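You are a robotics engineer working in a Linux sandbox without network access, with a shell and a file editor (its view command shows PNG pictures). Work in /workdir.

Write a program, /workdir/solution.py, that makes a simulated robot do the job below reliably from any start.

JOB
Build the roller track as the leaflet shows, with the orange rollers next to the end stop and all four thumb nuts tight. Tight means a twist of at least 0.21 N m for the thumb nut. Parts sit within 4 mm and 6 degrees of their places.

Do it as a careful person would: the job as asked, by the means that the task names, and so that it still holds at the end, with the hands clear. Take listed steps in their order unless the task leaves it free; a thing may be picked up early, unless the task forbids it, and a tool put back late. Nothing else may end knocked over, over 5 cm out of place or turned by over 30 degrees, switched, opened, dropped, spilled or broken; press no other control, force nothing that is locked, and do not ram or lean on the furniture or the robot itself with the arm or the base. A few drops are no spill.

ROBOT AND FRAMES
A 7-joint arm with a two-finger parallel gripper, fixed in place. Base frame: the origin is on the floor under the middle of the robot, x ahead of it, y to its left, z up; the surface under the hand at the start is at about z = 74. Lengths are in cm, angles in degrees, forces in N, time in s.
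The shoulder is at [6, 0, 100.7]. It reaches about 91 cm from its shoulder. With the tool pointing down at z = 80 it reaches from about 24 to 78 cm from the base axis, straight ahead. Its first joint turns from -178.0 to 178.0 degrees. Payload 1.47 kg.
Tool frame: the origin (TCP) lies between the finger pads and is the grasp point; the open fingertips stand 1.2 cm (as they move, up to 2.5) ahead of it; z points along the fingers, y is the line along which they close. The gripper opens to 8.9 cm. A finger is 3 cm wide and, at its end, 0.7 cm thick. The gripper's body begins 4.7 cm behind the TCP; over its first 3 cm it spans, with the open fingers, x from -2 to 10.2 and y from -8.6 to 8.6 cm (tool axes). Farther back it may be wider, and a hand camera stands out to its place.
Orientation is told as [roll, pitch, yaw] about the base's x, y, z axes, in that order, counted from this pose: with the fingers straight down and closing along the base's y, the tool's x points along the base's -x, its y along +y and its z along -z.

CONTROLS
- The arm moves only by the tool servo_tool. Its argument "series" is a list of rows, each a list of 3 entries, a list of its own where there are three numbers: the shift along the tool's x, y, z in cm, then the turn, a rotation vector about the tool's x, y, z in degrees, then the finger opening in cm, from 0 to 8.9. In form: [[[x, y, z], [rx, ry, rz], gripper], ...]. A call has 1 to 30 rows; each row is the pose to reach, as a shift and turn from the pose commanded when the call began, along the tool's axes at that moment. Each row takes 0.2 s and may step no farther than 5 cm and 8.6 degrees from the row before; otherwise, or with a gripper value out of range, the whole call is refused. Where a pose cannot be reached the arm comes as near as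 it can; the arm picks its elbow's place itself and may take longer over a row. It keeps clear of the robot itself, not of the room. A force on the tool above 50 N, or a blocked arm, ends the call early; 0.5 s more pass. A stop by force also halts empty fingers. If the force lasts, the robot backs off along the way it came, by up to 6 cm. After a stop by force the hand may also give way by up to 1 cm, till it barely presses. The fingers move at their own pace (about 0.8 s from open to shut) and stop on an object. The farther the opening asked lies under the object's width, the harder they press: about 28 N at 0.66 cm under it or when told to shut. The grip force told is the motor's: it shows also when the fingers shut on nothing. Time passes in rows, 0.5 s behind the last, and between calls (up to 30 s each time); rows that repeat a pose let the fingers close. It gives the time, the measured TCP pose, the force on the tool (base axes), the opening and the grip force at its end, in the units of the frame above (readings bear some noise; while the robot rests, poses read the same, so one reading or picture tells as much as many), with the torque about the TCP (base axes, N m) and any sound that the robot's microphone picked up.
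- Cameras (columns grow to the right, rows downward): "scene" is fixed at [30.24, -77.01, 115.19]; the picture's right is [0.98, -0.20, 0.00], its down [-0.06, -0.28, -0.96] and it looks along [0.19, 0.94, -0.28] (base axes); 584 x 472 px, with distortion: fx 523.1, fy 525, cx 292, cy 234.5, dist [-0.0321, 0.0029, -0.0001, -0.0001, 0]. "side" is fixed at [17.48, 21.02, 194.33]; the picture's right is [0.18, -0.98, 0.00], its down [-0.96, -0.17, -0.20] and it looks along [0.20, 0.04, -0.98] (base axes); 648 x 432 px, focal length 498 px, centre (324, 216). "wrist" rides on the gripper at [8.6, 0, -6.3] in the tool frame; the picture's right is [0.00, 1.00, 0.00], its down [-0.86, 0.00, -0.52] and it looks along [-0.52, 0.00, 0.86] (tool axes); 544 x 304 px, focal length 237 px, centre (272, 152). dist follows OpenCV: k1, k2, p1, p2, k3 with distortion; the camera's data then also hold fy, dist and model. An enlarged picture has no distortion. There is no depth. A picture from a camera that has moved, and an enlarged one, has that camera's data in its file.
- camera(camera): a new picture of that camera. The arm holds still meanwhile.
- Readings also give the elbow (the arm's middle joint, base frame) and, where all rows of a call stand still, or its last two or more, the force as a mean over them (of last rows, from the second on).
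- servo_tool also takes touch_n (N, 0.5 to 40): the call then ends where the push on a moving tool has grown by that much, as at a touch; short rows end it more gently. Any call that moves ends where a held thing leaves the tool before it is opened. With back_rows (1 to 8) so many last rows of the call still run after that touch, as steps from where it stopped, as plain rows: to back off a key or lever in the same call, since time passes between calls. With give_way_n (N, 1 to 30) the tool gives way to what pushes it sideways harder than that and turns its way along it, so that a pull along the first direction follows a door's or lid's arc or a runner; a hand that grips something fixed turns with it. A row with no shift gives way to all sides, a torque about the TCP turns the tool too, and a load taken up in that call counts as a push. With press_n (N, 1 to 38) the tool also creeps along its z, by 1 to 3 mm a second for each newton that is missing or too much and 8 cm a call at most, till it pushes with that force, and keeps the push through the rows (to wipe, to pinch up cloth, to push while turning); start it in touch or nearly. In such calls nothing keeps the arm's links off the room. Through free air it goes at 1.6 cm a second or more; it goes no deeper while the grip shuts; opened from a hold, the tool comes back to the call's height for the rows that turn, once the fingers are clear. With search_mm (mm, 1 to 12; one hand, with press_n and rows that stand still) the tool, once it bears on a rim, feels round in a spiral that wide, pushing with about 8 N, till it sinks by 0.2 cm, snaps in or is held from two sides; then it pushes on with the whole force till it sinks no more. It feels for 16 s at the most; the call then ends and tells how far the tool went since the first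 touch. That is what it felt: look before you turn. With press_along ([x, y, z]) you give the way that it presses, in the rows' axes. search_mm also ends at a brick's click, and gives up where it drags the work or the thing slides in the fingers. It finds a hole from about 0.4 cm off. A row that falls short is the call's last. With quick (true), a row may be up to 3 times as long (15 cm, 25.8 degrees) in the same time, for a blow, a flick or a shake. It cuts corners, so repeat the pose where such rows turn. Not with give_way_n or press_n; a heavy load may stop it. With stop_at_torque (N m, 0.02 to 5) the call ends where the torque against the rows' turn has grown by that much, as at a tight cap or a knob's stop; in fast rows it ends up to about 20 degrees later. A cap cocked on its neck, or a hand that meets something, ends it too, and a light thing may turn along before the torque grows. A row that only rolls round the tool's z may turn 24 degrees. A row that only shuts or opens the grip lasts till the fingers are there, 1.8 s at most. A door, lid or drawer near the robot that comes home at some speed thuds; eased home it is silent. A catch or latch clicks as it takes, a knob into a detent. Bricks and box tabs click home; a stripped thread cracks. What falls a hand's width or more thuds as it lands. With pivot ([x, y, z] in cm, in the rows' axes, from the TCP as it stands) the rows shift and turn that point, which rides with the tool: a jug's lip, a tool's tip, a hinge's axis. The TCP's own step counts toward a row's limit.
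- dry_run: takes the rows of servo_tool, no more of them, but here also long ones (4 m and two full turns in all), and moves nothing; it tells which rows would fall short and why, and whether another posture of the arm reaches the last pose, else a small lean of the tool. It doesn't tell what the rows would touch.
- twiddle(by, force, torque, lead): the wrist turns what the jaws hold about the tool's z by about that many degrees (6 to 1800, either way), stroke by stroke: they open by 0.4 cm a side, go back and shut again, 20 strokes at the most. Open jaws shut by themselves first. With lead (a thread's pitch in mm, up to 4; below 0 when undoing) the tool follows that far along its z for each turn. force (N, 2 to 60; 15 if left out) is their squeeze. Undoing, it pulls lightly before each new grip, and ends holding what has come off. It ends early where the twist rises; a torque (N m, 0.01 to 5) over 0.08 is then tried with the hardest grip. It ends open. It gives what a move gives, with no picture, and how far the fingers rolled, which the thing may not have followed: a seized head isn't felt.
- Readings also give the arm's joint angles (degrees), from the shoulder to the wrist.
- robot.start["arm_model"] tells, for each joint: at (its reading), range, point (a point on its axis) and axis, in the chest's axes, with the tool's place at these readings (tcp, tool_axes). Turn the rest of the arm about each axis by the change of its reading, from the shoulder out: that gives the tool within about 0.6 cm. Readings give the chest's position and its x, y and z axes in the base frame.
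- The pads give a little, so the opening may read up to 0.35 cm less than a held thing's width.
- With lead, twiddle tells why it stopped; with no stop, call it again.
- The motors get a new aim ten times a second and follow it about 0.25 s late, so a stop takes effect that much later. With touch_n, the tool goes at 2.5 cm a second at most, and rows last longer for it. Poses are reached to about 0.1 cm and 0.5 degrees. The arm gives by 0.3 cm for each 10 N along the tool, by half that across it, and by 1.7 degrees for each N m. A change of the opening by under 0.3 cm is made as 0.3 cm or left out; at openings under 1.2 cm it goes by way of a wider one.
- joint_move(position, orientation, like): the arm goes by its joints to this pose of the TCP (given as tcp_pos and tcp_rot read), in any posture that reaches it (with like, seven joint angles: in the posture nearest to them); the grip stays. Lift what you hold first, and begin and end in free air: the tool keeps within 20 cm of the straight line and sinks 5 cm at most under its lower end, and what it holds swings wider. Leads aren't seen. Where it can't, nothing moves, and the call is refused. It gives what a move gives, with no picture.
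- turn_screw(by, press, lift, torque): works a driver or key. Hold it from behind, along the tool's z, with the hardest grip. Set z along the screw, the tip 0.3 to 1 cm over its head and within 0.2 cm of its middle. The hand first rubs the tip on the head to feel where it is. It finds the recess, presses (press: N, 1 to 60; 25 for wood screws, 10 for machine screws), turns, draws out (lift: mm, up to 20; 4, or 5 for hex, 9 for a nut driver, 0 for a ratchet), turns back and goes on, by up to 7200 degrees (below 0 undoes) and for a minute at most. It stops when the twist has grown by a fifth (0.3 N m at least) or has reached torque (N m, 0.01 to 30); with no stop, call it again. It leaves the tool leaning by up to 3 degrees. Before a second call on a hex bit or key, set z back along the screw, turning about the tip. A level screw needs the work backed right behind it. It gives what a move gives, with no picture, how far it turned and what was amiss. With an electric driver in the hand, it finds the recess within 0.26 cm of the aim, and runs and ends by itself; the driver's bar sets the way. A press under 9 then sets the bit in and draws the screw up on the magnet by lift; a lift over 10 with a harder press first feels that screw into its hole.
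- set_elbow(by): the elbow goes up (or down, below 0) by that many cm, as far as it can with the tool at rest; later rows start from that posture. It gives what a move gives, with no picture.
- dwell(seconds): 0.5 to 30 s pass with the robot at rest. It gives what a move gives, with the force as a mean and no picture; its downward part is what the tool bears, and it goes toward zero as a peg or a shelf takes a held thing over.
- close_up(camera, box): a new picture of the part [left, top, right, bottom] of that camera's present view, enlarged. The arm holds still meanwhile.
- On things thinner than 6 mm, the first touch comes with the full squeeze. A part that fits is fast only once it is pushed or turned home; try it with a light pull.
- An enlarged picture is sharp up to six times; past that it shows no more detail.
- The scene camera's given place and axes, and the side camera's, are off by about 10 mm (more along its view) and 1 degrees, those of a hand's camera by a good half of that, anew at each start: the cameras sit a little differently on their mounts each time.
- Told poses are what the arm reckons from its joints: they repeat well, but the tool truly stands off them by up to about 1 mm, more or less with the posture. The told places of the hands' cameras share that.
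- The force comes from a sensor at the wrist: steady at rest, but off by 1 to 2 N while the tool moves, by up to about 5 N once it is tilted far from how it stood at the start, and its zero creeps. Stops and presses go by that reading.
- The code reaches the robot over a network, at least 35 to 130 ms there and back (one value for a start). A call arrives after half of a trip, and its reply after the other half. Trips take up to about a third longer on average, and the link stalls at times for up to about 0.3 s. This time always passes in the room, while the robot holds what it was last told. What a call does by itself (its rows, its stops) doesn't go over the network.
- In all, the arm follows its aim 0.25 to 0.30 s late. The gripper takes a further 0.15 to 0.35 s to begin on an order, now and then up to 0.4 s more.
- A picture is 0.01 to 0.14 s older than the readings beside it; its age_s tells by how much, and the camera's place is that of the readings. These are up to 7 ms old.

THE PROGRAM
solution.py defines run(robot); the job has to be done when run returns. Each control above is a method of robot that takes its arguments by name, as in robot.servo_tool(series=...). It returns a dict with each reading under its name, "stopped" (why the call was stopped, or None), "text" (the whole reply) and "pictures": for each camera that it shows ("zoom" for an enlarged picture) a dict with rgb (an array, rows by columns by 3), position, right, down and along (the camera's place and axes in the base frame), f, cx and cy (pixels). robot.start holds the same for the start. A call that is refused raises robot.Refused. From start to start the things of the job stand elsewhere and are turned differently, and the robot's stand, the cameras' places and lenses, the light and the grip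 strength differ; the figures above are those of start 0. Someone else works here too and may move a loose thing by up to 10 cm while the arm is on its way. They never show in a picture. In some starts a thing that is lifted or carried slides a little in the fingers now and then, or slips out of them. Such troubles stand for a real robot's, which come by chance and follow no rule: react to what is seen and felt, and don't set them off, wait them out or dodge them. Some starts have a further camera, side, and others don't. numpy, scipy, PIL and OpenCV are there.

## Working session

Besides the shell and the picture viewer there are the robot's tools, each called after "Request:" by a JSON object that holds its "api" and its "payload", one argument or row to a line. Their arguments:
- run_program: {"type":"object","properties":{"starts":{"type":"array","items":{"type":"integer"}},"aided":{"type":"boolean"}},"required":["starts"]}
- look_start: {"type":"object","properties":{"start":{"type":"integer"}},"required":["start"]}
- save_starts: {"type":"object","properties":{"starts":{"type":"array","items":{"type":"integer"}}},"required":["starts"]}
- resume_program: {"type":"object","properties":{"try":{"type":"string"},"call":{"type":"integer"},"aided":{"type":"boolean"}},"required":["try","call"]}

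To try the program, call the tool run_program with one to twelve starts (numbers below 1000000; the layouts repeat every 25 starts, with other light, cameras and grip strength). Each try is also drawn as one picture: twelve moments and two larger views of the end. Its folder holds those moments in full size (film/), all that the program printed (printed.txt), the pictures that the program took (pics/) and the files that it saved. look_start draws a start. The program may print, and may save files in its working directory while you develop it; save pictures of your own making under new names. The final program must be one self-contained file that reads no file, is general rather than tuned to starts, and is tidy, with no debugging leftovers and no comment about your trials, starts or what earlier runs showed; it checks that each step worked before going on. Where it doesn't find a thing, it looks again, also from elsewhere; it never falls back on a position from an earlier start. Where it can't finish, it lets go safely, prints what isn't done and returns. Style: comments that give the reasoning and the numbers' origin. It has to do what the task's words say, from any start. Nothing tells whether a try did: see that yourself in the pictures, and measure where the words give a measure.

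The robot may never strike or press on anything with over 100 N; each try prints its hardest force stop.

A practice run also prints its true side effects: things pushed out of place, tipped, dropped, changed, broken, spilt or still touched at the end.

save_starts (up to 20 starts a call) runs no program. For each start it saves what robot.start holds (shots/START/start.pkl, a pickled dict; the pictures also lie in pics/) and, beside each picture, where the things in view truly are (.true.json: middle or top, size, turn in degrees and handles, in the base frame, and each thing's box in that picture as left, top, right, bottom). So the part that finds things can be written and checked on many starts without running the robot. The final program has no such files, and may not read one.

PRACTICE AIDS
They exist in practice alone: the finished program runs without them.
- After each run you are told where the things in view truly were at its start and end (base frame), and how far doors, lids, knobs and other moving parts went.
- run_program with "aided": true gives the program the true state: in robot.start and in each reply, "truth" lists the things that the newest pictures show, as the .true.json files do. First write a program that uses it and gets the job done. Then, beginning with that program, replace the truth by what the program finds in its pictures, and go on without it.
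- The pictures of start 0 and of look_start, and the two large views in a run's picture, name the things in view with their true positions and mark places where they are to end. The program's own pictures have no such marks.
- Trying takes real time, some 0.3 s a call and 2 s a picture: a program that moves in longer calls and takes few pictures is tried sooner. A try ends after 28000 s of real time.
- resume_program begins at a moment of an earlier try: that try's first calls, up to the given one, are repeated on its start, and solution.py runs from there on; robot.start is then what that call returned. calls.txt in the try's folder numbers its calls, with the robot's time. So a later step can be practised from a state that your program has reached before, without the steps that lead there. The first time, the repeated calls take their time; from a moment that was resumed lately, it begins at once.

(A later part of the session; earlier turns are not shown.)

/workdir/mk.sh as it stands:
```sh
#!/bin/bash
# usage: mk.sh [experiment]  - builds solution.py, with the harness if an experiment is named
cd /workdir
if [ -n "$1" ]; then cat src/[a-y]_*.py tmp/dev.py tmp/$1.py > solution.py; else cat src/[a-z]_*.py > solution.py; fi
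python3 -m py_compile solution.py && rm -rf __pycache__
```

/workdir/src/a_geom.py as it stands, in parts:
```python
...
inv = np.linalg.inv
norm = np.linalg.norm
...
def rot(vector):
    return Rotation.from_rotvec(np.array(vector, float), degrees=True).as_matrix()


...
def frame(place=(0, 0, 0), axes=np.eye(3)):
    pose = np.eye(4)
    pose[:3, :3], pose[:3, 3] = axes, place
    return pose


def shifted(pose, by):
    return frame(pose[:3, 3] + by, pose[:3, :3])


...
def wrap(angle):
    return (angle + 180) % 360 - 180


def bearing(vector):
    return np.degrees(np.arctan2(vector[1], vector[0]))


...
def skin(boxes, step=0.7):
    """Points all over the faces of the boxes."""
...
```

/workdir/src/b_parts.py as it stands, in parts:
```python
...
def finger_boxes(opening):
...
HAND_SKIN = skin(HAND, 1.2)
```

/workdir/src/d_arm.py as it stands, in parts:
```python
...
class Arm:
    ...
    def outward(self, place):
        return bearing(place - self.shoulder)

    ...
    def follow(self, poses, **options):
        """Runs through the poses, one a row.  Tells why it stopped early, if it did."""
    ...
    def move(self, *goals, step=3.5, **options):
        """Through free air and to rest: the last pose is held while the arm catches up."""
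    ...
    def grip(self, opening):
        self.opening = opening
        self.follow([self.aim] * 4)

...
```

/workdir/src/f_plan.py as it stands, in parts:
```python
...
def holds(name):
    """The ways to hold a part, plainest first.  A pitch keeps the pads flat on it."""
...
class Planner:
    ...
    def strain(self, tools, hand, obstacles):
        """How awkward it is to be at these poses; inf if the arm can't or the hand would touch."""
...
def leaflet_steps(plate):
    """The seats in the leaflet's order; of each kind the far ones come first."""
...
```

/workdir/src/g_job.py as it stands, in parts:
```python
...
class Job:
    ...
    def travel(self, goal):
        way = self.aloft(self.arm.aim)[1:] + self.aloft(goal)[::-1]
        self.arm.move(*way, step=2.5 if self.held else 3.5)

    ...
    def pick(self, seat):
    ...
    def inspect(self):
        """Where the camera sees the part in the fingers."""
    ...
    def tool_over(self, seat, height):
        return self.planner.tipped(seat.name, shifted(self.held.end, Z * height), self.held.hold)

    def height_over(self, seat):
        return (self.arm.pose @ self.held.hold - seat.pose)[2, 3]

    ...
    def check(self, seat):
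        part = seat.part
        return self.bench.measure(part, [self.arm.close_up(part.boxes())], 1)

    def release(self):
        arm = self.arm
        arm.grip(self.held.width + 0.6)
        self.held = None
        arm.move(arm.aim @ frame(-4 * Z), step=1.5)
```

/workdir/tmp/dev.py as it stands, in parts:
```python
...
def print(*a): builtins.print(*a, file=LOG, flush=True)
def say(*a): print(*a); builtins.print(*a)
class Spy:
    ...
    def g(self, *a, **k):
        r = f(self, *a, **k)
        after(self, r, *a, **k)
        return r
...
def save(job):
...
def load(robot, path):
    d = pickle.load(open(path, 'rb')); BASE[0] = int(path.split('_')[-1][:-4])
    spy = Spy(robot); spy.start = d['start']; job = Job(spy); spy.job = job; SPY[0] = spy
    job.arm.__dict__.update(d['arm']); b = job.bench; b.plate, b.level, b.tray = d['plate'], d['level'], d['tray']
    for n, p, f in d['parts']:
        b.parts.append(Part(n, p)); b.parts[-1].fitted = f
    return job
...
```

```bash
cd /workdir; cat src/f_plan.py src/g_job.py
```

```text
# ---------------------------------------------------------------- choosing a grasp

# For each part: its width between the pads; how far over its middle the fingers' depth is
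# counted from; the depths to try, best first; and how far from its middle it may be held.
GRIPS = {'rail': (2.0, RAIL_HEIGHT / 2, (2.4,), 4), 'bar': (2.2, BAR_HEIGHT / 2, (1.35,), 4),
         'end stop': (1.6, STOP_HEIGHT / 2, (1.9,), 2),
         'steel roller': (2.7, 0, (0.85, 0.6, 0.4), 6), 'orange roller': (2.7, 0, (0.85, 0.6, 0.4), 6),
         'sleeve': (2.0, SLEEVE_HEIGHT / 2, (2.0,), 0), 'nut': (2.9, NUT_HEIGHT / 2, (1.25,), 0)}
THREADED = ('rail', 'bar')  # these go onto two studs at once
HOLE_PLAY = 0.12  # a hole of 0.92 on a stud of 0.8


class Seat:
    """A part's place on the track, and how far above it the part is clear of the track."""

    def __init__(self, name, pose, rise):
        self.name, self.pose, self.rise = name, pose, rise
        self.part = None


class Grasp:
    """`hold` is the part's pose in the tool frame; `start` and `end` are its poses when it is
    taken and let go, as the hand sees them (a round part looks the same from many sides)."""

    def __init__(self, part, hold, start, end, opening, cost):
        self.part, self.hold, self.start, self.end = part, hold, start, end
        self.opening, self.cost, self.width = opening, cost, GRIPS[part.name][0]


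def holds(name):
    """The ways to hold a part, plainest first.  A pitch keeps the pads flat on it."""
    width, anchor, depths, farthest = GRIPS[name]
    ways = []
    for pitch, offset, depth in itertools.product(range(-40, 41, 5), range(-farthest, farthest + 1, 2), depths):
        axes = tool_axes(0, pitch)
        past = (depth - 1.6 * abs(axes[2, 0])) / -axes[2, 2]  # the pad's lower corner is at that depth
        tool = frame([offset, 0, anchor] - (fingertip(width) - past) * axes[:, 2], axes)
        ways.append((abs(pitch) / 20 + abs(offset) / 3 + 3 * (depths[0] - depth), inv(tool)))
    return sorted(ways, key=lambda way: way[0])


def likenesses(name, pose):
    """The poses in which a part would look just the same, and how awkward each is."""
    turns = range(0, 360, 15) if name in RINGS else (0, 180)
    rolls = sorted(range(-30, 31, 5), key=abs) if name in ROLLERS else (0,)
    return [(abs(roll) / 15, pose @ frame(axes=rot(Z * turn) @ rot(X * roll))) for roll in rolls for turn in turns]


class Planner:
    def __init__(self, arm, bench):
        self.arm, self.bench = arm, bench

    def tipped(self, name, pose, hold):
        """The tool pose that has a part at this pose, and the tilt that this takes.  Where the
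        far studs lie beyond the upright hand's reach, a rail or bar is tipped about its length."""
        if name not in THREADED:
            return pose @ inv(hold), 0
        half = SHAPES[name].half[2]
        engaged = np.clip(self.bench.plate[2, 3] + STUD_HEIGHT - pose[2, 3] + half, 0, 2 * half)
        pivot = pose[:3, 3] + Z * (engaged / 2 - half)
        for tilt in np.arange(0, 25, 0.25):
            turn = rot(self.bench.plate[:3, 0] * tilt)
            tool = frame(pivot - turn @ pivot, turn) @ pose @ inv(hold)
            if self.arm.spare(tool) > 0.3:
                break
        return tool, tilt

    def strain(self, tools, hand, obstacles):
        """How awkward it is to be at these poses; inf if the arm can't or the hand would touch."""
        if min(map(self.arm.spare, tools)) < 0.3 or not self.arm.reaches(tools[0], 0.3):
            return np.inf
        room = np.ones(len(obstacles))
        for tool in tools:
            room = np.minimum(room, clearances(apply(tool, hand), obstacles))
            if room.min() < 0.12:
                return np.inf
        return (4 * (np.maximum(0.6 - room, 0) ** 2).sum() + (self.arm.swing(tools[0]) / 130) ** 4
                + max(0, 1 - self.arm.spare(tools[0])))

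    def stance(self, name, pose, hold, opening, obstacles, rise, seated, limit):
        """The cheapest way to have the hand at a part, back out and lift: (cost, part's pose)."""
        hand, best = skin(finger_boxes(opening), 0.8), None
        hand = np.vstack([hand, HAND_SKIN])
        ways = likenesses(name, pose)
        for cost, alike in sorted(ways, key=lambda way: way[0] + abs(self.arm.swing(way[1] @ inv(hold))) / 1000):
            if cost >= limit:
                break
            tools, tilts = zip(*[self.tipped(name if seated else None, shifted(alike, Z * up), hold)
                                 for up in (0, 1.2, rise)])
            cost += min(tilts[-1], 4) / 2
            cost += self.strain([*tools, tools[0] @ frame(-1.2 * Z), tools[0] @ frame(-4 * Z)], hand, obstacles)
            if cost < limit:
                limit, best = cost, alike
        return (np.inf, None) if best is None else (limit, best)

    def grasp(self, part, pose, rise, seated=True, limit=12.0):
        """The best grasp for bringing the part to this pose, or None."""
        obstacles, width, best = self.bench.obstacles(part), GRIPS[part.name][0], None
        for cost, hold in holds(part.name):
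            if cost >= limit:
                break
            placing, end = self.stance(part.name, pose, hold, width + 0.6, obstacles, rise + 0.7, seated, limit - cost)
            for extra, opening in ((0, width + 1.2), (0.4, width + 0.6)) if end is not None else ():
                total = cost + placing + extra
                taking, start = self.stance(part.name, part.pose, hold, opening, obstacles, 4.0, False, limit - total)
                if start is not None:
                    limit = total + taking
                    best = Grasp(part, hold, start, end, opening, limit)
        return best


def leaflet_steps(plate):
    """The seats in the leaflet's order; of each kind the far ones come first."""
    def seat(name, x, y, height, rise=None, turn=0):
        half = SHAPES[name].half[2]
        return Seat(name, plate @ frame((x, y, height), rot(Z * turn)), rise or STUD_HEIGHT - height + half)

    sleeves, bars = RAIL_HEIGHT + SLEEVE_HEIGHT / 2, RAIL_HEIGHT + SLEEVE_HEIGHT + BAR_HEIGHT / 2
    return [*[seat('rail', 0, y, RAIL_HEIGHT / 2) for y in (STUD_Y, -STUD_Y)],
            *[seat('steel roller' if k < 4 else 'orange roller', x, 0, ROLLER_AXIS_HEIGHT,
                   RAIL_HEIGHT - ROLLER_AXIS_HEIGHT + ROLLER_RADIUS, 90) for k, x in enumerate(SLOTS)],
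            seat('end stop', STUD_X, 0, STOP_HEIGHT / 2, 2.6, 90),
            *[seat('sleeve', x, y, sleeves) for x, y in STUDS],
            *[seat('bar', 0, y, bars) for y in (STUD_Y, -STUD_Y)],
            *[seat('nut', x, y, bars + (BAR_HEIGHT + NUT_HEIGHT) / 2) for x, y in STUDS]]


# ---------------------------------------------------------------- the job

class Job:
    def __init__(self, robot):
        self.arm = Arm(robot)
        self.bench = Bench(self.arm)
        self.planner = Planner(self.arm, self.bench)
        self.held = None  # the grasp in force

    # -------- getting about

    def aloft(self, pose):
        """The way from a pose to where the hand and its load clear the studs and the leaflet."""
        points = skin(finger_boxes(2) + HAND + (self.held.part.boxes(self.held.hold) if self.held else []), 99)
        plate = self.bench.plate
        rise = max(0, plate[2, 3] + STUD_HEIGHT + 0.7 - apply(pose, points)[:, 2].min())
        way = [pose]
        for lift in (min(rise, 4), rise - min(rise, 4)):
            way.append(shifted(way[-1], Z * lift))
            while lift and self.arm.spare(way[-1]) < 0.25:
                way[-1] = shifted(way[-1], -0.1 * rot(Z * self.arm.outward(pose[:3, 3]))[:, 0])
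        way.append(shifted(way[-1], -plate[:3, 1] * max(0, self.bench.local(way[-1][:3, 3])[1] - 2)))
        return way

    def travel(self, goal):
        way = self.aloft(self.arm.aim)[1:] + self.aloft(goal)[::-1]
        self.arm.move(*way, step=2.5 if self.held else 3.5)

    def look(self, target, distance, swing=0):
        self.travel(self.arm.facing(target, distance, swing))
        return self.arm.overview(2)

    def survey(self):
        """Looks over the whole bench; the near row is there because the fingers hide the front."""
        views, plate = [], self.bench.plate
        self.arm.opening = 0.8
        for x, y in ((36, 4), (0, 4), (-36, 4), (-32, -17), (0, -19), (32, -17)):
            target = apply(plate, [x, y, 0])
            views += self.look(target, 44, wrap(bearing(plate[:3, 1]) - self.arm.outward(target)))
        self.bench.recognise(views)

    # -------- taking a part

    def pick(self, seat):
        arm, bench = self.arm, self.bench
        if not bench.loose(seat.name):
            self.survey()
        if not bench.loose(seat.name):
            raise Trouble(f'no {seat.name} is to be seen')
        part = min(bench.loose(seat.name), key=lambda part: norm(part.place - arm.shoulder))
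        arm.opening = GRIPS[part.name][0] + 1.2
        views = self.look(part.place, 22 + 0.8 * part.shape.half[0])
        bench.recognise(views)
        if part not in bench.parts:
            raise Trouble(f'the {part.name} has been moved')
        grasp = self.planner.grasp(part, seat.pose, seat.rise)
        if grasp is None:
            raise Trouble(f'the {part.name} cannot be reached')
        arm.opening = grasp.opening
        self.travel(grasp.start @ inv(grasp.hold) @ frame(-4 * Z))
        likeness = inv(part.pose) @ grasp.start
        pose, quality = bench.measure(part, [arm.close_up(part.boxes())] + views)
        if quality < 0.45:
            raise Trouble(f'the {part.name} has been moved')
        part.pose = pose
        tool = pose @ likeness @ inv(grasp.hold)
        arm.move(tool @ frame(-3.5 * Z))
        arm.move(tool, step=0.4, touch_n=5)
        arm.grip(0)
        if not grasp.width - 0.45 < arm.width < grasp.width + 0.2:
            raise Trouble(f'the fingers missed the {part.name}')
        self.held = grasp
        grasp.bias = inv(self.inspect()) @ grasp.hold

    def inspect(self):
        """Where the camera sees the part in the fingers."""
        arm, grasp = self.arm, self.held
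        view = arm.close_up(grasp.part.boxes(arm.pose @ grasp.hold))
        pose, quality = refine(grasp.part.shape, view.tool @ grasp.hold, [view],
                               (0.3, 0.1, 0.3, 0.5, 2, 0.5), view.tool[:3, :3])
        self.quality = quality
        return inv(view.tool) @ pose

    # -------- putting it in

    def tool_over(self, seat, height):
        return self.planner.tipped(seat.name, shifted(self.held.end, Z * height), self.held.hold)

    def height_over(self, seat):
        return (self.arm.pose @ self.held.hold - seat.pose)[2, 3]

    def lower(self, seat):
        """Down the planned line; where the part catches, the hand feels its way on."""
        arm, half = self.arm, self.held.part.shape.half[2]
        line = []
        for height in np.arange(seat.rise + 0.4, -0.5, -0.2):
            tool, tilt = self.tool_over(seat, height)
            if min(seat.rise - height, 2 * half) * np.tan(np.radians(tilt)) > HOLE_PLAY:
                break
            line.append((height, tool))
        lowest, aside = max(line[-1][0], 0), np.zeros(3)
        for _ in range(5):
            before = self.height_over(seat)
            arm.follow([shifted(tool, aside) for height, tool in line if height < before] + [shifted(line[-1][1], aside)] * 2, touch_n=5)
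            if self.height_over(seat) > lowest + 0.2:
                arm.feel(9, search_mm=4)
            if self.height_over(seat) < lowest + 0.2:
                return True
            if self.height_over(seat) > before - 0.2:
                break
            aside = (arm.pose - self.tool_over(seat, self.height_over(seat))[0])[:3, 3] * [1, 1, 0]
        return False

    def insert(self, seat):
        arm, grasp = self.arm, self.held
        self.travel(self.tool_over(seat, seat.rise + 0.7)[0])
        self.inspect()
        arm.move(self.tool_over(seat, seat.rise + 0.5)[0])
        if not self.lower(seat):
            raise Trouble(f'the {seat.name} does not go in')
        self.release()
        grasp.part.pose, grasp.part.fitted, seat.part = seat.pose, True, grasp.part
        self.check(seat)

    def check(self, seat):
        part = seat.part
        return self.bench.measure(part, [self.arm.close_up(part.boxes())], 1)

    def release(self):
        arm = self.arm
        arm.grip(self.held.width + 0.6)
        self.held = None
        arm.move(arm.aim @ frame(-4 * Z), step=1.5)
```

```bash
cd /workdir; cat tmp/dev.py tmp/x1.py tmp/x3.py tmp/lib.py tmp/t11.py tmp/p.sh; ls runs tmp
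```

```text
# ================= development harness
import pickle, time, os, traceback
np.set_printoptions(suppress=True, precision=2, linewidth=200)
NAMES={'slotted side rail':'rail','guide bar':'bar','steel roller':'steel roller','brake roller':'orange roller','spacer sleeve':'sleeve','end stop':'end stop','thumb nut':'nut'}
import builtins
LOG = open('log.txt', 'w')
def print(*a): builtins.print(*a, file=LOG, flush=True)
def say(*a): print(*a); builtins.print(*a)
class Spy:
    def __init__(s, robot):
        s.r = robot; s.start = robot.start; s.Refused = robot.Refused; s.n = 0; s.truth = None; s.job = None; s.t = 0
    def __getattr__(s, k):
        f = getattr(s.r, k)
        def call(**kw):
            r = f(**kw); s.n += 1
            if r.get('truth') is not None: s.truth = r['truth']
            if 'tcp_pos' in r:
                s.t = r['time_s']
                P = s.job.bench.plate if s.job else None
                p = np.array(r['tcp_pos']) if P is None else apply(inv(P), r['tcp_pos'])
                o = {a: b for a, b in kw.items() if a not in ('series','position','orientation','like')}
                extra = [l for l in r['text'].split('\n') if not l.startswith('joints allow') and l.split(':')[0] not in ('time_s','mean force','tcp_pos','tcp_rot','force','moment','gripper_width','grip_force','joint angles','elbow','chest position','chest axes')]
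                print(f"  #{s.n} t{s.t:.0f} {k[:5]} {len(kw.get('series', []))} {o or ''} p{p} F{r['force']} M{r['moment']} w{r['gripper_width']} g{r['grip_force']} J{np.round(r['joint angles']).astype(int).tolist()[3:]}", '|'.join(extra)[:260])
            return r
        return call
def pv(pose): return f'{pose[:3,3]} {rotvec(pose[:3,:3])}'
def overlay(tag, shape, pose, view, n):
    im = view.rgb.astype(np.uint8).copy()
    im = cv2.resize(im, None, fx=1.5, fy=1.5)
    for p in view.edges(shape, pose, [])[1]: cv2.circle(im, tuple(((p + 0.5) * 1.5).astype(int)), 1, (0, 255, 0), -1)
    cv2.imwrite(f'ov_{n:04d}_{tag}.jpg', im[..., ::-1])
def wrapm(cls, name, after=None):
    f = getattr(cls, name)
    def g(self, *a, **k):
        r = f(self, *a, **k)
        after(self, r, *a, **k)
        return r
    setattr(cls, name, g)
SPY = [None]; LAST = [None]
wrapm(Arm, 'close_up', lambda s, r, *a: LAST.__setitem__(0, r))
def true_of(name, place):
    T = [t for t in (SPY[0].truth or []) if NAMES.get(t['name']) == name]
    if not T: return ''
    t = min(T, key=lambda t: norm(np.array(t['centre']) - place))
    return f"TRUE{np.array(t['centre']) - place} yaw{t['yaw']} tilt{t['tilt']}"
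def _insp(s, r):
    g = s.held; d = inv(g.hold) @ r
    print('INSPECT', g.part.name, pv(d), f'q{s.quality:.2f}', 'armerr', pv(inv(s.arm.aim) @ LAST[0].tool), true_of(g.part.name, (LAST[0].tool @ g.hold)[:3,3]))
    overlay('hand', g.part.shape, LAST[0].tool @ r, LAST[0], SPY[0].n)
    v = dict(LAST[0].__dict__); v['rgb'] = v['rgb'].astype(np.uint8)
    pickle.dump((g.part.name, g.hold, v), open(f'hand_{SPY[0].n:04d}.pkl', 'wb'))
wrapm(Job, 'inspect', _insp)
def _check(s, r, seat):
    print('CHECK', seat.name, pv(inv(seat.pose) @ r[0]), f'q{r[1]:.2f}', true_of(seat.name, seat.pose[:3,3]))
    overlay('seat', seat.part.shape, r[0], LAST[0], SPY[0].n)
wrapm(Job, 'check', _check)
wrapm(Job, 'lower', lambda s, r, seat: print('LOWER', r, f'h{s.height_over(seat):.2f}', (inv(seat.pose) @ s.arm.pose @ s.held.hold)[:2,3]))
def _plan(s, g, part, *a, **k):
    if g is None: print('PLAN', part.name, 'NONE'); return
    t = inv(g.hold); a = s.arm
    print(f"PLAN {part.name} at {s.bench.local(part.place)} c{g.cost:.1f} p{np.degrees(np.arcsin(t[2,0])):.0f} s{apply(t,[0,0,2])[0]:.0f} r{np.degrees(np.arcsin(g.start[2,1])):.0f}/{np.degrees(np.arcsin(g.end[2,1])):.0f} sw{a.swing(g.start@t):.0f}/{a.swing(g.end@t):.0f} o{g.opening}")
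wrapm(Planner, 'grasp', _plan)
def save(job):
    r, job.arm.robot = job.arm.robot, None
    st = {k: v for k, v in r.start.items() if k != 'truth'}
    def enc(o):
        if isinstance(o, Part): return ('P', id(o))
    d = dict(start=st, arm={k: v for k, v in job.arm.__dict__.items() if k != 'robot'}, plate=job.bench.plate, level=job.bench.level, tray=job.bench.tray,
             parts=[(p.name, p.pose, p.fitted) for p in job.bench.parts])
    job.arm.robot = r
    pickle.dump(d, open(f'state_{r.n + BASE[0]}.pkl', 'wb')); print('STATE', r.n + BASE[0])
BASE = [0]
def load(robot, path):
    d = pickle.load(open(path, 'rb')); BASE[0] = int(path.split('_')[-1][:-4])
    spy = Spy(robot); spy.start = d['start']; job = Job(spy); spy.job = job; SPY[0] = spy
    job.arm.__dict__.update(d['arm']); b = job.bench; b.plate, b.level, b.tray = d['plate'], d['level'], d['tray']
    for n, p, f in d['parts']:
        b.parts.append(Part(n, p)); b.parts[-1].fitted = f
    return job
def fresh(robot):
    spy = Spy(robot); job = Job(spy); spy.job = job; SPY[0] = spy
    return job
def run(robot):
    job = fresh(robot)
    job.bench.locate_plate()
    job.survey()
    job.bench.tray=[(shifted(p.pose,-Z*1.75),np.array([6.7,2.7,0.4])) for p in job.bench.parts if p.name in ROLLERS]
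    say(len(job.bench.parts))
    for k,seat in enumerate(leaflet_steps(job.bench.plate)[:15]):
        save(job)
        print('====', k, seat.name, job.bench.local(seat.pose[:3,3]))
        for attempt in range(3):
            try:
                job.pick(seat)
                job.insert(seat)
                break
            except Trouble as e:
                say(k, SPY[0].n, e)
                if job.held or attempt==2: job.arm.overview(); return
                job.arm.opening=4; job.arm.move(job.arm.aim@frame(-3*Z))
    save(job)
def run(robot):
    job = load(robot, '/workdir/runs/012_start2/state_356.pkl'); arm=job.arm
    seat = leaflet_steps(job.bench.plate)[17]
    job.pick(seat); g=job.held
    job.travel(job.tool_over(seat, seat.rise+0.7)[0]); job.inspect()
    arm.move(job.tool_over(seat, seat.rise+0.4)[0])
    arm.follow([job.tool_over(seat,h)[0] for h in np.arange(seat.rise+0.3,0,-0.1)], touch_n=4)
    say('h',job.height_over(seat))
    job.inspect()
    arm.feel(5)
    say('h',job.height_over(seat))
    for k in range(3):
        arm.reading=arm.robot.twiddle(by=360, lead=1.25, torque=0.3); arm.aim=arm.pose
        say('h',job.height_over(seat), arm.swing(arm.pose), arm.reading['text'].split('\n')[-3:])
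        job.inspect()
import pickle,sys,time,glob,json,os
sys.path.insert(0,'/workdir/tmp'); from show import grid
for f in sorted(glob.glob('/workdir/src/[a-y]_*.py')): exec(open(f).read())
np.set_printoptions(suppress=True,precision=2,linewidth=170)
def unpack(d):
    v=View.__new__(View); v.__dict__.update(d); v.rgb=v.rgb.astype(np.float32); return v
NAMES={'slotted side rail':'rail','guide bar':'bar','steel roller':'steel roller','brake roller':'orange roller','spacer sleeve':'sleeve','end stop':'end stop','thumb nut':'nut'}
class Fake:
    def __init__(s,i): s.start=pickle.load(open(f'/workdir/shots/{i}/start.pkl','rb'))
def survey(i):
    f=sorted(glob.glob(f'/workdir/runs/*_start{i}/survey.pkl'))[-1]
    s=pickle.load(open(f,'rb')); s['views']=[unpack(d) for d in s['views']]; return s
exec(open('/workdir/tmp/lib.py').read())
def desc(g,a):
    t=inv(g.hold); tp=g.start@t; ts=g.end@t
    return f"c{g.cost:.1f} p{np.degrees(np.arcsin(t[2,0])):.0f} s{apply(t,[0,0,2])[0]:.0f} r{np.degrees(np.arcsin(g.start[2,1])):.0f}/{np.degrees(np.arcsin(g.end[2,1])):.0f} sw{a.swing(tp):.0f}/{a.swing(ts):.0f}"
for i in map(int,sys.argv[1:]):
    s=survey(i); a=Arm(Fake(i)); b=Bench(a); b.plate=s['plate']; b.level=b.plate[2,3]-0.8
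    b.parts=[Part(*x) for x in pickle.load(open(f'tmp/parts{i}.pkl','rb'))]
    for n,c in [(NAMES[t['name']],np.array(t['centre'])) for t in s['truth']]:
        if n=='steel roller' and min(norm(p.place-c) for p in b.parts)>1: b.parts.append(Part(n,frame(c,b.loose(n)[0].pose[:3,:3])))
    b.tray=[(shifted(p.pose,-Z*1.75),np.array([6.7,2.7,0.4])) for p in b.parts if p.name in ROLLERS]
    pl=Planner(a,b); t=time.time(); out=[]
    for seat in leaflet_steps(b.plate):
        if not b.loose(seat.name): continue
        part=min(b.loose(seat.name),key=lambda p:norm(p.place-a.shoulder))
        g=pl.grasp(part,seat.pose,seat.rise)
        r=norm((part.place-a.shoulder)[:2])
        if g is None: out.append(f'{seat.name} r{r:.0f} NONE')
        elif g.cost>1.6 or pl.tipped(seat.name,shifted(g.end,Z*(seat.rise+.7)),g.hold)[1]>0: out.append(f'{seat.name} r{r:.0f} {desc(g,a)} t{pl.tipped(seat.name,shifted(g.end,Z*(seat.rise+.7)),g.hold)[1]}')
        part.pose=seat.pose; part.fitted=True
    print(i,f'{time.time()-t:.0f}s',' | '.join(out),flush=True)
#!/bin/bash
# p.sh pattern [n] : print the newest run's log from the pattern on
f=$(ls -d /workdir/runs/*${S:+_start$S} | tail -1)/log.txt
awk -v p="$1" '$0~p{f=1} f' $f | head -${2:-60} | cut -c1-${3:-330}
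runs:
002_start0
003_start0
004_start5
005_start5
006_start1
006_start2
007_start0
007_start3
007_start4
007_start5
007_start6
007_start8
008_start10
008_start11
008_start3
008_start4
008_start7
008_start9
009_start10
010_start10
011_start10
012_start10
012_start2
012_start3
012_start9
013_start2

tmp:
ba.py
ba2.py
ba_lin.py
col.py
dev.py
e1.py
e2.py
e_job0.py
g.png
g2.png
grid.py
lib.py
m_scene.png
m_side.png
m_wrist.png
mont.py
o1.txt
o2.txt
p.sh
parts0.pkl
parts1.pkl
parts10.pkl
parts11.pkl
parts2.pkl
parts3.pkl
parts4.pkl
parts5.pkl
parts6.pkl
parts7.pkl
parts8.pkl
parts9.pkl
rect.py
rect2.py
show.py
t1.py
t10.py
t11.py
t12.py
t13.py
t2.py
t3.py
t4.py
t5.py
t6.py
t7.py
t8.py
t9.py
tr.py
v0.py
vis0.py
x1.py
x2.py
x3.py
x5.npy
xlib.py
```

View /workdir/start0/pics/000_side.png

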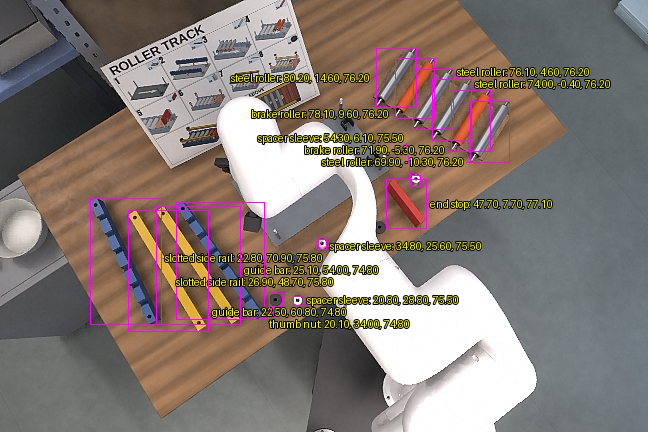

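```bash
cd /workdir; ls runs/013_start2 runs/013_start2/film; tail -30 runs/013_start2/log.txt | cut -c1-420; nproc; free -g
```

```text
runs/013_start2:
calls.txt
film
film.png
hand_0011.pkl
hand_0013.pkl
hand_0016.pkl
hand_0019.pkl
hand_0021.pkl
hand_0023.pkl
log.txt
ov_0011_hand.jpg
ov_0013_hand.jpg
ov_0016_hand.jpg
ov_0019_hand.jpg
ov_0021_hand.jpg
ov_0023_hand.jpg
pics
printed.txt
solution.py

runs/013_start2/film:
00_0s.png
01_23s.png
02_49s.png
03_104s.png
04_138s.png
05_178s.png
06_234s.png
07_318s.png
08_401s.png
09_496s.png
10_619s.png
11_777s.png
  #1 t677 servo 23  p[ -8.75 -24.05  13.92] F[0.1, -0.5, 0.4] M[0.04, 0.04, 0.03] w4.12 g0.1 J[155, -53, 36, 38] 
PLAN nut at [ -8.79 -22.82   0.  ] c0.3 p-0 s0 r0/0 sw0/84 o4.1
  #6 t681 servo 13  p[ -8.77 -22.81   5.99] F[0.1, -0.6, 0.1] M[0.05, 0.04, 0.0] w4.12 g0.0 J[142, -33, 39, 24] 
  #8 t682 servo 4  p[ -8.8  -22.81   5.54] F[0.0, -0.5, 0.6] M[0.04, 0.01, 0.0] w4.12 g0.1 J[142, -34, 39, 24] 
  #9 t686 servo 12 {'touch_n': 5} p[ -8.81 -22.76   1.99] F[0.2, -0.6, 0.5] M[0.04, 0.05, 0.0] w4.12 g0.1 J[142, -42, 34, 30] 
  #10 t688 servo 4  p[ -8.79 -22.79   1.97] F[-0.1, -0.5, 0.3] M[0.04, 0.01, 0.0] w2.9 g27.6 J[141, -42, 35, 30] 
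INSPECT nut [-0.09 -0.02  0.02] [-0.23  0.05  0.  ] q0.83 armerr [ 0.04  0.03 -0.01] [-0.29 -0.48 -0.04] TRUE[ 7.65 -0.94  0.03] yaw-147.0 tilt0
  #12 t694 servo 27  p[-15.05  -8.53  13.35] F[0.2, -0.5, 0.3] M[0.04, 0.05, -0.01] w2.9 g28.2 J[104, -48, 70, -53] 
INSPECT nut [-0.07 -0.01  0.03] [-0.15 -0.14 -0.  ] q0.82 armerr [0.07 0.   0.01] [ 0.12 -0.21 -0.07] TRUE[ -6.59  -7.23 -11.33] yaw-147.0 tilt0
  #14 t695 servo 4  p[-15.07  -8.49  13.09] F[0.2, -0.6, 0.2] M[0.05, 0.04, -0.01] w2.9 g28.2 J[104, -48, 69, -53] 
  #15 t699 servo 21 {'touch_n': 4} p[-15.01  -8.53  11.67] F[-0.7, -0.4, 0.4] M[0.01, 0.12, 0.01] w2.87 g28.4 J[105, -49, 67, -52] stopped in row 16: the force on the tool changed by as much as was asked; the commanded pose now lies on the row's line, as far along as the tool got
h 0.6463206056571806
INSPECT nut [ 0.06 -0.03  0.17] [-0.21 -0.69 -0.  ] q0.79 armerr [ 0.02  0.01 -0.03] [ 0.08 -0.05  0.05] TRUE[-6.6  -7.17 -9.65] yaw-147.0 tilt0
  #17 t701 servo 5 {'press_n': 5, 'press_along': [0.0, -0.001745328365898309, 0.9999984769132877]} p[-15.01  -8.53  11.66] F[-2.0, -1.1, 3.9] M[0.01, 0.11, 0.02] w2.87 g27.8 J[105, -49, 67, -52] 
h 0.6363206056571755
  #18 t720 twidd 0 {'by': 360, 'lead': 1.25, 'torque': 0.3} p[-15.05  -8.52  11.56] F[0.3, -0.7, 0.7] M[0.06, 0.06, -0.01] w4.29 g0.1 J[106, -34, 59, 119] fingers rolled: 360.0|strokes: 3
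h 0.5363329269795685 -96.54154236835852 ['chest axes: [[1.0, 0.0, 0.0], [0.0, 1.0, 0.0], [0.0, 0.0, 1.0]]', 'fingers rolled: 360.0', 'strokes: 3']
INSPECT nut [ 0.04 -0.01  0.09] [ 0.22 -0.26  0.  ] q0.80 armerr [ 0.04 -0.02 -0.03] [-0.12 -0.   -0.06] TRUE[-6.61 -7.15 -9.54] yaw-147.0 tilt0
  #20 t749 twidd 0 {'by': 360, 'lead': 1.25, 'torque': 0.3} p[-14.99  -8.55  11.42] F[0.3, -0.6, 0.7] M[0.04, 0.06, -0.01] w4.19 g0.0 J[107, -38, 60, 122] fingers rolled: 360.0|strokes: 3
h 0.3963945328409011 -96.68212263218366 ['chest axes: [[1.0, 0.0, 0.0], [0.0, 1.0, 0.0], [0.0, 0.0, 1.0]]', 'fingers rolled: 360.0', 'strokes: 3']
INSPECT nut [-0.03 -0.01  0.1 ] [ 0.   -0.43  0.  ] q0.78 armerr [ 0.07 -0.05 -0.04] [-0.11 -0.03 -0.02] TRUE[-6.62 -7.08 -9.41] yaw-147.0 tilt0
  #22 t777 twidd 0 {'by': 360, 'lead': 1.25, 'torque': 0.3} p[-14.93  -8.56  11.34] F[0.3, -0.4, 0.5] M[0.01, 0.07, 0.0] w4.19 g0.1 J[108, -39, 59, 122] fingers rolled: 360.0|strokes: 3
h 0.3167364256225227 -96.4203353433817 ['chest axes: [[1.0, 0.0, 0.0], [0.0, 1.0, 0.0], [0.0, 0.0, 1.0]]', 'fingers rolled: 360.0', 'strokes: 3']
INSPECT nut [-0.04 -0.    0.07] [-0.24 -0.68 -0.  ] q0.81 armerr [ 0.07 -0.03 -0.03] [-0.02  0.04  0.05] TRUE[-6.63 -7.02 -9.32] yaw-147.0 tilt0
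2
               total        used        free      shared  buff/cache   available
Mem:               3           0           3           0           0           3
Swap:              0           0           0
```

```bash
cd /workdir; cat > tmp/x4.py <<'EOF'
def sweep(job, seat):
    obstacles = job.bench.obstacles(seat.part)
    hand = np.vstack([skin(finger_boxes(3.7), 0.8), HAND_SKIN]); best=None
    away = job.arm.outward(seat.pose[:3,3])
    for cost, hold in holds('nut'):
        ok=[]
        for sw in range(120,-121,-15):
            t = frame(seat.pose[:3,3], rot(Z*(away+sw))) @ inv(hold)
            ok.append(np.isfinite(job.planner.strain([t, shifted(t,Z*1.0), t@frame(-3*Z)], hand, obstacles)))
        print(round(cost,2), ''.join('x' if o else '.' for o in ok))
        run=[list(g) for k,g in itertools.groupby(range(len(ok)), key=lambda i: ok[i]) if k]
        if run:
            r=max(run,key=len)
            if len(r)>=7: return hold, away+120-15*r[0], away+120-15*r[-1]
def run(robot):
    job = load(robot, '/workdir/runs/012_start2/state_356.pkl'); arm=job.arm
    seats = leaflet_steps(job.bench.plate)
    for s in seats[:15]: pass
    seat = max(seats[15:], key=lambda s: norm(s.pose[:3,3]-arm.shoulder))
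    job.pick(seat); g=job.held; seat.part=g.part
    job.travel(job.tool_over(seat, seat.rise+0.7)[0]); job.inspect()
    arm.move(job.tool_over(seat, seat.rise+0.4)[0])
    arm.follow([job.tool_over(seat,h)[0] for h in np.arange(seat.rise+0.3,0,-0.1)], touch_n=4)
    h=job.height_over(seat); say('h',h)
    job.release(); part=g.part; part.pose=shifted(seat.pose,Z*h); part.fitted=True
    pose,q=job.check(seat); h=(pose-seat.pose)[2,3]; say('seen',h,q)
    hold,a,b=sweep(job,seat); say(a,b)
    axis=seat.pose[:3,3].copy()
    def tool(heading,h): return frame(axis+Z*h, rot(Z*heading))@inv(hold)
    arm.opening=3.7
    arm.move(tool(a,h)@frame(-3*Z)); arm.move(tool(a,h),step=1)
    turned=0
    for k in range(40):
        f0,m0=arm.force,arm.moment
        arm.grip(0); f1=arm.force
        hs=np.linspace(a,b,int(abs(a-b)/8)+2)[1:]
        st=arm.follow([tool(x,max(0,h-0.125*(a-x)/360)) for x in hs]+[tool(b,max(0,h-0.125*(a-b)/360))]*3, stop_at_torque=0.15)
        done=wrap(a-bearing(arm.pose[:3,0])); turned+=done; h=max(0,h-0.125*done/360)
        say(k, f'{turned:.0f} h{h:.2f}', f1-f0, arm.force-f0, arm.moment-m0, st)
        if st: break
        arm.grip(3.7)
        arm.move(*[tool(x,h) for x in np.linspace(b,a,8)[1:]])
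        if k%5==4: part.pose=shifted(seat.pose,Z*h); pose,q=job.check(seat); say('seen',(pose-seat.pose)[:3,3],q)
    x=bearing(arm.pose[:3,0])
    save(job)
    for k in range(25):
        x-=2
        arm.follow([tool(x,h)]*4)
        say(f'{wrap(a-bearing(arm.pose[:3,0])):.1f}', arm.moment-m0, arm.force-f0, arm.reading.get('sound'), arm.reading.get('sounds'))
    arm.grip(3.7); pose,q=job.check(seat); say('seen',(pose-seat.pose)[:3,3],q)
EOF
./mk.sh x4
```

```text
(no output)
```

Request:
{"api": "resume_program", "payload": {
  "try": "runs/012_start2",
  "call": 356,
  "aided": true
}}

```text
start 2: the program ran to its end; ended at 950 s after 120 calls; force stops 0; side effects: none; picture: runs/014_start2/film.png
truly, at the start (base frame, cm): slotted side rail middle [63.1, 14.5, 75.8], turned 179.0 degrees; guide bar middle [62.5, 25.2, 74.8], turned 0.0 degrees; slotted side rail middle [63.3, 19.2, 75.8], turned 0.0 degrees; guide bar middle [58.5, 38.4, 74.8], turned 146.0 degrees; steel roller middle [49.4, -44.7, 76.2], turned 0.0 degrees; steel roller middle [60.2, -45.5, 76.2], turned 0.0 degrees; steel roller middle [65.6, -45.8, 76.2], turned 0.0 degrees; steel roller middle [76.4, -46.5, 76.2], turned 0.0 degrees; brake roller middle [54.8, -45.1, 76.2], turned 0.0 degrees; brake roller middle [71.0, -46.2, 76.2], turned 0.0 degrees; spacer sleeve middle [50.9, 7.5, 75.5], turned -76.0 degrees; spacer sleeve middle [42.7, -10.1, 75.5], turned 160.0 degrees; spacer sleeve middle [51.3, -26.2, 75.5], turned 17.0 degrees; spacer sleeve middle [54.9, -8.9, 75.5], turned 0.0 degrees; end stop middle [50.0, -31.8, 77.1], turned -91.0 degrees; thumb nut middle [53.4, -1.2, 74.8], turned -147.0 degrees
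truly, at the end (base frame, cm): slotted side rail middle [77.0, -9.0, 76.6], turned 90.0 degrees; guide bar middle [77.0, -9.0, 82.2], turned -90.0 degrees; slotted side rail middle [60.0, -9.0, 76.6], turned -90.0 degrees; guide bar middle [60.0, -9.0, 82.2], turned 90.0 degrees; steel roller middle [68.5, 2.5, 77.5], turned -90.0 degrees; steel roller middle [68.6, -2.1, 77.5], turned -90.0 degrees; steel roller middle [68.5, -6.7, 77.5], turned -90.0 degrees; steel roller middle [68.5, -11.3, 77.5], turned -90.0 degrees; brake roller middle [68.5, -15.9, 77.5], turned -90.0 degrees; brake roller middle [68.4, -20.6, 77.5], turned -90.0 degrees; spacer sleeve middle [77.0, -24.1, 79.9], turned -151.0 degrees; spacer sleeve middle [76.9, 6.0, 79.9], turned -125.0 degrees; spacer sleeve middle [60.0, -24.0, 79.9], turned 32.0 degrees; spacer sleeve middle [60.0, 6.0, 79.9], turned 16.0 degrees; end stop middle [68.5, -24.0, 77.9], turned -90.0 degrees; thumb nut middle [53.4, -1.2, 74.8], turned -147.0 degrees
.   0.1 -0.1] [ 0.03 -0.02 -0.04] None
seen [0.59 0.16 2.4 ] 0.27380952380952384
5 539 h1.23 [0.1 0.1 0.2] [ 0.1 -0.1  0.1] [ 0.04  0.02 -0.03] None
6 629 h1.20 [-0.1  0.   0.2] [-0.2  0.2  0.1] [-0.01 -0.05 -0.04] None
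7 719 h1.16 [ 0.2 -0.1  0.1] [0.1 0.3 0.2] [-0.01  0.02 -0.04] None
8 809 h1.13 [ 0.1  0.4 -0.2] [-0.1 -0.1  0. ] [ 0.04 -0.02 -0.05] None
9 899 h1.10 [-0.1 -0.1  0. ] [0.1 0.2 0. ] [ 0.    0.01 -0.04] None
seen [0.48 0.12 2.23] 0.27058823529411763
10 989 h1.07 [-0.1 -0.1 -0.2] [-0.1  0.1 -0.5] [ 0.   -0.04 -0.05] None
11 1079 h1.04 [ 0.1  0.1 -0.3] [0.5 0.4 1.2] [ 0.01  0.01 -0.04] None
12 1169 h1.01 [ 0.4  0.  -0.1] [0.1 0.  1. ] [ 0.02  0.03 -0.04] None
13 1259 h0.98 [-0.1  0.   0.3] [-0.7  1.   2.2] [ 0.05 -0.04 -0.05] None
14 1349 h0.95 [-0.3 -0.2  2.3] [-1.1  1.3  2.6] [ 0.03 -0.04 -0.05] None
seen [0.48 0.12 2.11] 0.29411764705882354
15 1438 h0.91 [ 0.  -0.3  1.4] [-0.6  1.9  2.5] [ 0.08 -0.01 -0.04] None
16 1529 h0.88 [ 0.4 -0.6  2.8] [-0.7  1.1  2.7] [ 0.08  0.03 -0.04] None
17 1542 h0.88 [-0.3  0.1  2.4] [-0.1 -0.1  2.2] [ 0.01 -0.02  0.  ] stopped in row 2: the held thing left the tool; the commanded pose is now the measured one
15.2 [-0.06  0.   -0.02] [-1.6 -0.6  2.6] None None
17.4 [-0.04 -0.01 -0.01] [-0.1 -0.7  2.5] None None
19.4 [-0.01 -0.01  0.  ] [ 0.1 -0.1  2.6] None None
21.2 [-0.03 -0.01 -0.01] [0.1 0.1 2.7] None None
23.4 [-0.01 -0.04  0.  ] [-0.2 -0.7  2.8] None None
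25.3 [ 0.   -0.02 -0.01] [-0.3 -0.2  2.4] None None
27.4 [ 0.01 -0.02 -0.01] [0.  0.2 2.7] None None
29.1 [0.01 0.02 0.  ] [ 0.4 -0.5  3. ] None None
31.3 [-0.01 -0.01 -0.01] [ 0.  -0.2  2.9] None None
33.4 [ 0.02  0.02 -0.01] [0.2 0.1 2.8] None None
35.4 [ 0.02  0.   -0.02] [ 0.1 -0.2  2.9] None None
37.1 [-0.03  0.04 -0.02] [ 0.2 -0.2  2.8] None None
39.3 [ 0.05  0.01 -0.01] [-0.1 -0.1  3. ] None None
41.3 [ 0.01  0.01 -0.02] [0.2 0.1 2.6] None None
43.3 [-0.01  0.07 -0.03] [-1.2 -0.2  3.2] None None
45.0 [ 0.    0.06 -0.02] [-1.1 -0.2  2.9] None None
47.3 [ 0.01  0.04 -0.03] [0.2 0.2 2.7] None None
49.4 [ 0.04  0.03 -0.02] [-0.6  0.1  3.6] None None
51.2 [ 0.    0.06 -0.03] [-0.6  0.4  3.7] None None
53.3 [-0.04  0.05 -0.04] [-0.2  0.2  3.8] None None
55.3 [-0.01  0.03 -0.03] [-0.4  0.1  4. ] None None
57.4 [ 0.    0.11 -0.04] [-1.3  0.3  4.5] None None
59.0 [-0.03  0.04 -0.04] [-1.9  0.3  4.5] None None
61.2 [-0.01  0.09 -0.04] [-1.8 -0.1  4.6] None None
63.0 [ 0.    0.09 -0.04] [-2.1  0.   4.1] None None
seen [ 0.4  -0.4   2.25] 0.2619047619047619
```

```bash
cd /workdir; head -60 runs/014_start2/log.txt | cut -c1-330; ls runs/014_start2 | head -30
```

```text
  #1 t677 servo 23  p[ -8.74 -24.03  13.9 ] F[0.1, -0.5, 0.4] M[0.04, 0.04, 0.03] w4.12 g0.0 J[155, -53, 36, 38] 
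PLAN nut at [ -8.79 -22.82   0.  ] c0.8 p10 s0 r0/0 sw-75/19 o4.1
  #6 t682 servo 21  p[ -9.7  -23.08   6.17] F[0.1, -0.5, 0.5] M[0.05, 0.03, -0.01] w4.12 g0.0 J[146, -15, 32, 92] 
  #8 t684 servo 4  p[ -9.61 -23.03   5.73] F[0.2, -0.4, 0.3] M[0.02, 0.05, -0.01] w4.12 g0.1 J[146, -14, 31, 91] 
  #9 t687 servo 12 {'touch_n': 5} p[ -9.12 -22.91   2.26] F[0.1, -0.5, 0.4] M[0.04, 0.03, 0.0] w4.12 g0.1 J[146, -2, 23, 82] 
  #10 t689 servo 4  p[ -9.12 -22.91   2.26] F[-0.1, -0.4, 0.6] M[0.03, 0.01, -0.01] w2.81 g28.5 J[146, -2, 23, 82] 
INSPECT nut [-0.1  -0.03 -0.26] [-0.26  3.66 -0.01] q0.78 armerr [ 0.02 -0.04 -0.02] [-0.03 -0.06 -0.01] TRUE[ 7.68 -1.   -0.  ] yaw-147.0 tilt0
  #12 t695 servo 28  p[15.    8.31 13.55] F[0.3, -0.7, 0.1] M[0.06, 0.06, 0.02] w2.81 g27.9 J[39, 29, 72, -28] 
INSPECT nut [-0.08 -0.02 -0.22] [ 0.07  3.32 -0.  ] q0.77 armerr [0.07 0.02 0.02] [-0.03 -0.12 -0.03] TRUE[-23.67  22.91 -11.31] yaw-147.0 tilt0
  #14 t697 servo 4  p[14.97  8.28 13.36] F[0.4, -0.7, 0.2] M[0.06, 0.08, 0.02] w2.81 g27.9 J[40, 29, 72, -28] 
  #15 t699 servo 21 {'touch_n': 4} p[15.02  8.29 12.95] F[0.2, -0.7, 1.1] M[0.08, 0.06, 0.03] w2.81 g27.5 J[40, 29, 71, -29] stopped in row 8: the force on the tool changed by as much as was asked; the commanded pose now lies on the row's line, as far along as the tool got
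h 1.6860456315639993
  #16 t701 servo 4  p[15.02  8.29 12.95] F[0.1, -0.6, 0.4] M[0.04, 0.04, 0.02] w3.46 g0.1 J[40, 29, 71, -29] 
  #17 t702 servo 6  p[14.99  7.57 16.86] F[0.2, -0.5, 0.5] M[0.04, 0.06, 0.01] w3.46 g0.0 J[40, 28, 75, -28] 
CHECK nut [ 0.03 -0.27  1.41] [ 0.  0. -0.] q0.16 TRUE[-23.56  22.89  -8.98] yaw-147.0 tilt0
seen 1.413992528670036 0.16470588235294117
0.0 .................
0.25 .................
0.25 .................
0.5 .................
0.5 ......xxxxx......
0.75 .................
0.75 .....xxxxxxx.....
26.260264563271505 -63.739735436728495
  #19 t705 servo 7  p[15.53  7.39 15.67] F[0.3, -1.2, 0.5] M[0.12, 0.07, 0.05] w3.8 g0.1 J[46, 29, 71, -58] 
  #20 t707 servo 7  p[15.17  8.17 12.77] F[0.1, -0.6, 0.3] M[0.04, 0.03, 0.04] w3.8 g0.0 J[46, 30, 68, -58] 
  #21 t709 servo 4  p[15.42  8.23 13.5 ] F[-1.1, -2.5, 8.0] M[0.01, 0.09, 0.04] w2.15 g27.7 J[45, 30, 68, -58] 
  #22 t713 servo 15 {'stop_at_torque': 0.15} p[14.78  8.53 13.98] F[1.9, -2.8, 12.7] M[0.0, 0.01, 0.0] w0.0 g21.7 J[46, 29, 68, 38] 
0 90 h1.38 [-1.2 -1.9  7.7] [ 1.8 -2.2 12.4] [-0.04 -0.02 -0.04] None
  #23 t716 servo 4  p[14.74  8.51 14.06] F[0.3, -0.8, 0.5] M[0.09, 0.08, 0.0] w3.7 g0.0 J[46, 29, 67, 38] heard: thud
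  #24 t720 servo 17  p[15.19  8.1  12.73] F[0.1, -0.8, 0.7] M[0.06, 0.06, 0.04] w3.7 g0.0 J[47, 28, 67, -58] 
  #25 t722 servo 4  p[15.19  8.1  12.73] F[0.1, -0.7, 0.5] M[0.05, 0.04, 0.04] w0.0 g22.5 J[47, 28, 67, -58] 
  #26 t726 servo 15 {'stop_at_torque': 0.15} p[14.63  8.31 12.7 ] F[0.2, -0.6, 0.6] M[0.07, 0.05, 0.0] w0.0 g22.4 J[46, 28, 68, 38] 
1 180 h1.35 [ 0.   0.1 -0.2] [ 0.1  0.2 -0.1] [ 0.01 -0.01 -0.04] None
  #27 t728 servo 4  p[14.63  8.31 12.69] F[0.1, -0.7, 0.7] M[0.08, 0.04, 0.0] w3.7 g0.1 J[46, 28, 68, 38] 
  #28 t732 servo 17  p[15.19  8.15 12.73] F[0.3, -0.4, 0.7] M[0.01, 0.08, 0.02] w3.7 g0.0 J[45, 28, 68, -57] 
  #29 t734 servo 4  p[15.19  8.15 12.73] F[0.3, -0.7, 0.5] M[0.05, 0.08, 0.04] w0.0 g22.6 J[45, 28, 68, -58] 
  #30 t737 servo 15 {'stop_at_torque': 0.15} p[14.63  8.23 12.67] F[0.2, -0.7, 0.4] M[0.06, 0.05, 0.0] w0.0 g22.3 J[47, 28, 67, 38] 
2 269 h1.32 [ 0.  -0.3 -0.2] [-0.1 -0.3 -0.3] [ 0.05 -0.03 -0.02] None
  #31 t739 servo 4  p[14.63  8.23 12.67] F[0.0, -0.6, 0.5] M[0.05, 0.03, 0.0] w3.7 g0.0 J[47, 28, 67, 38] 
  #32 t743 servo 17  p[15.17  8.11 12.64] F[0.3, -0.8, 0.5] M[0.05, 0.07, 0.03] w3.7 g0.0 J[45, 29, 68, -58] 
  #33 t745 servo 4  p[15.17  8.11 12.64] F[0.3, -0.8, 0.7] M[0.05, 0.08, 0.04] w0.0 g22.8 J[45, 29, 68, -58] 
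  #34 t749 servo 15 {'stop_at_torque': 0.15} p[14.62  8.27 12.64] F[0.3, -0.7, 0.3] M[0.06, 0.07, 0.0] w0.0 g22.6 J[47, 27, 67, 39] 
3 359 h1.29 [0.  0.  0.2] [ 0.   0.1 -0.2] [ 0.01  0.   -0.03] None
  #35 t751 servo 4  p[14.62  8.27 12.63] F[0.1, -0.9, 0.3] M[0.09, 0.05, 0.0] w3.7 g0.0 J[47, 27, 67, 39] 
  #36 t755 servo 17  p[15.21  8.12 12.65] F[0.2, -0.8, 0.9] M[0.04, 0.09, 0.03] w3.7 g0.1 J[46, 28, 67, -58] 
  #37 t757 servo 4  p[15.2   8.11 12.64] F[0.2, -0.7, 0.4] M[0.04, 0.08, 0.03] w0.0 g22.7 J[47, 28, 67, -58] 
  #38 t761 servo 15 {'stop_at_torque': 0.15} p[14.58  8.32 12.57] F[0.2, -0.7, 0.8] M[0.07, 0.07, -0.01] w0.0 g22.5 J[47, 28, 67, 38] 
4 449 h1.26 [ 0.   0.1 -0.5] [ 0.   0.1 -0.1] [ 0.03 -0.02 -0.04] None
  #39 t763 servo 4  p[14.57  8.32 12.58] F[0.3, -0.6, 0.4] M[0.05, 0.08, -0.01] w3.7 g0.0 J[47, 28, 67, 38] 
  #40 t767 servo 17  p[15.21  8.06 12.59] F[0.2, -0.7, 0.6] M[0.05, 0.07, 0.03] w3.7 g0.0 J[47, 28, 67, -58] 
CHECK nut [-0.16  0.59  2.4 ] [ 0.  0. -0.] q0.27 TRUE[-23.56  22.89  -8.98] yaw-147.0 tilt0
seen [0.59 0.16 2.4 ] 0.27380952380952384
  #42 t769 servo 4  p[15.21  8.06 12.6 ] F[0.3, -0.6, 0.8] M[0.02, 0.08, 0.03] w0.0 g22.4 J[46, 28, 67, -58] 
  #43 t773 servo 15 {'stop_at_torque': 0.15} p[14.59  8.34 12.53] F[0.3, -0.8, 0.7] M[0.09, 0.09, 0.0] w0.0 g22.4 J[46, 28, 67, 38] 
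5 539 h1.23 [0.1 0.1 0.2] [ 0.1 -0.1  0.1] [ 0.04  0.02 -0.03] None
  #44 t775 servo 4  p[14.59  8.34 12.54] F[0.3, -0.6, 0.5] M[0.05, 0.08, -0.01] w3.7 g0.1 J[46, 28, 67, 38] 
  #45 t779 servo 17  p[15.14  8.08 12.61] F[0.3, -0.6, 0.4] M[0.04, 0.09, 0.03] w3.7 g0.0 J[46, 29, 68, -59] 
  #46 t781 servo 4  p[15.14  8.08 12.61] F[0.2, -0.6, 0.6] M[0.04, 0.07, 0.03] w0.0 g22.5 J[46, 29, 68, -58] 
  #47 t785 servo 15 {'stop_at_torque': 0.15} p[14.56  8.33 12.49] F[0.1, -0.4, 0.5] M[0.03, 0.04, -0.01] w0.0 g22.6 J[46, 26, 67, 39] 
calls.txt
film
film.png
hand_0011.pkl
hand_0013.pkl
log.txt
ov_0011_hand.jpg
ov_0013_hand.jpg
ov_0018_seat.jpg
ov_0041_seat.jpg
ov_0062_seat.jpg
ov_0083_seat.jpg
ov_0120_seat.jpg
pics
printed.txt
solution.py
state_449.pkl
```

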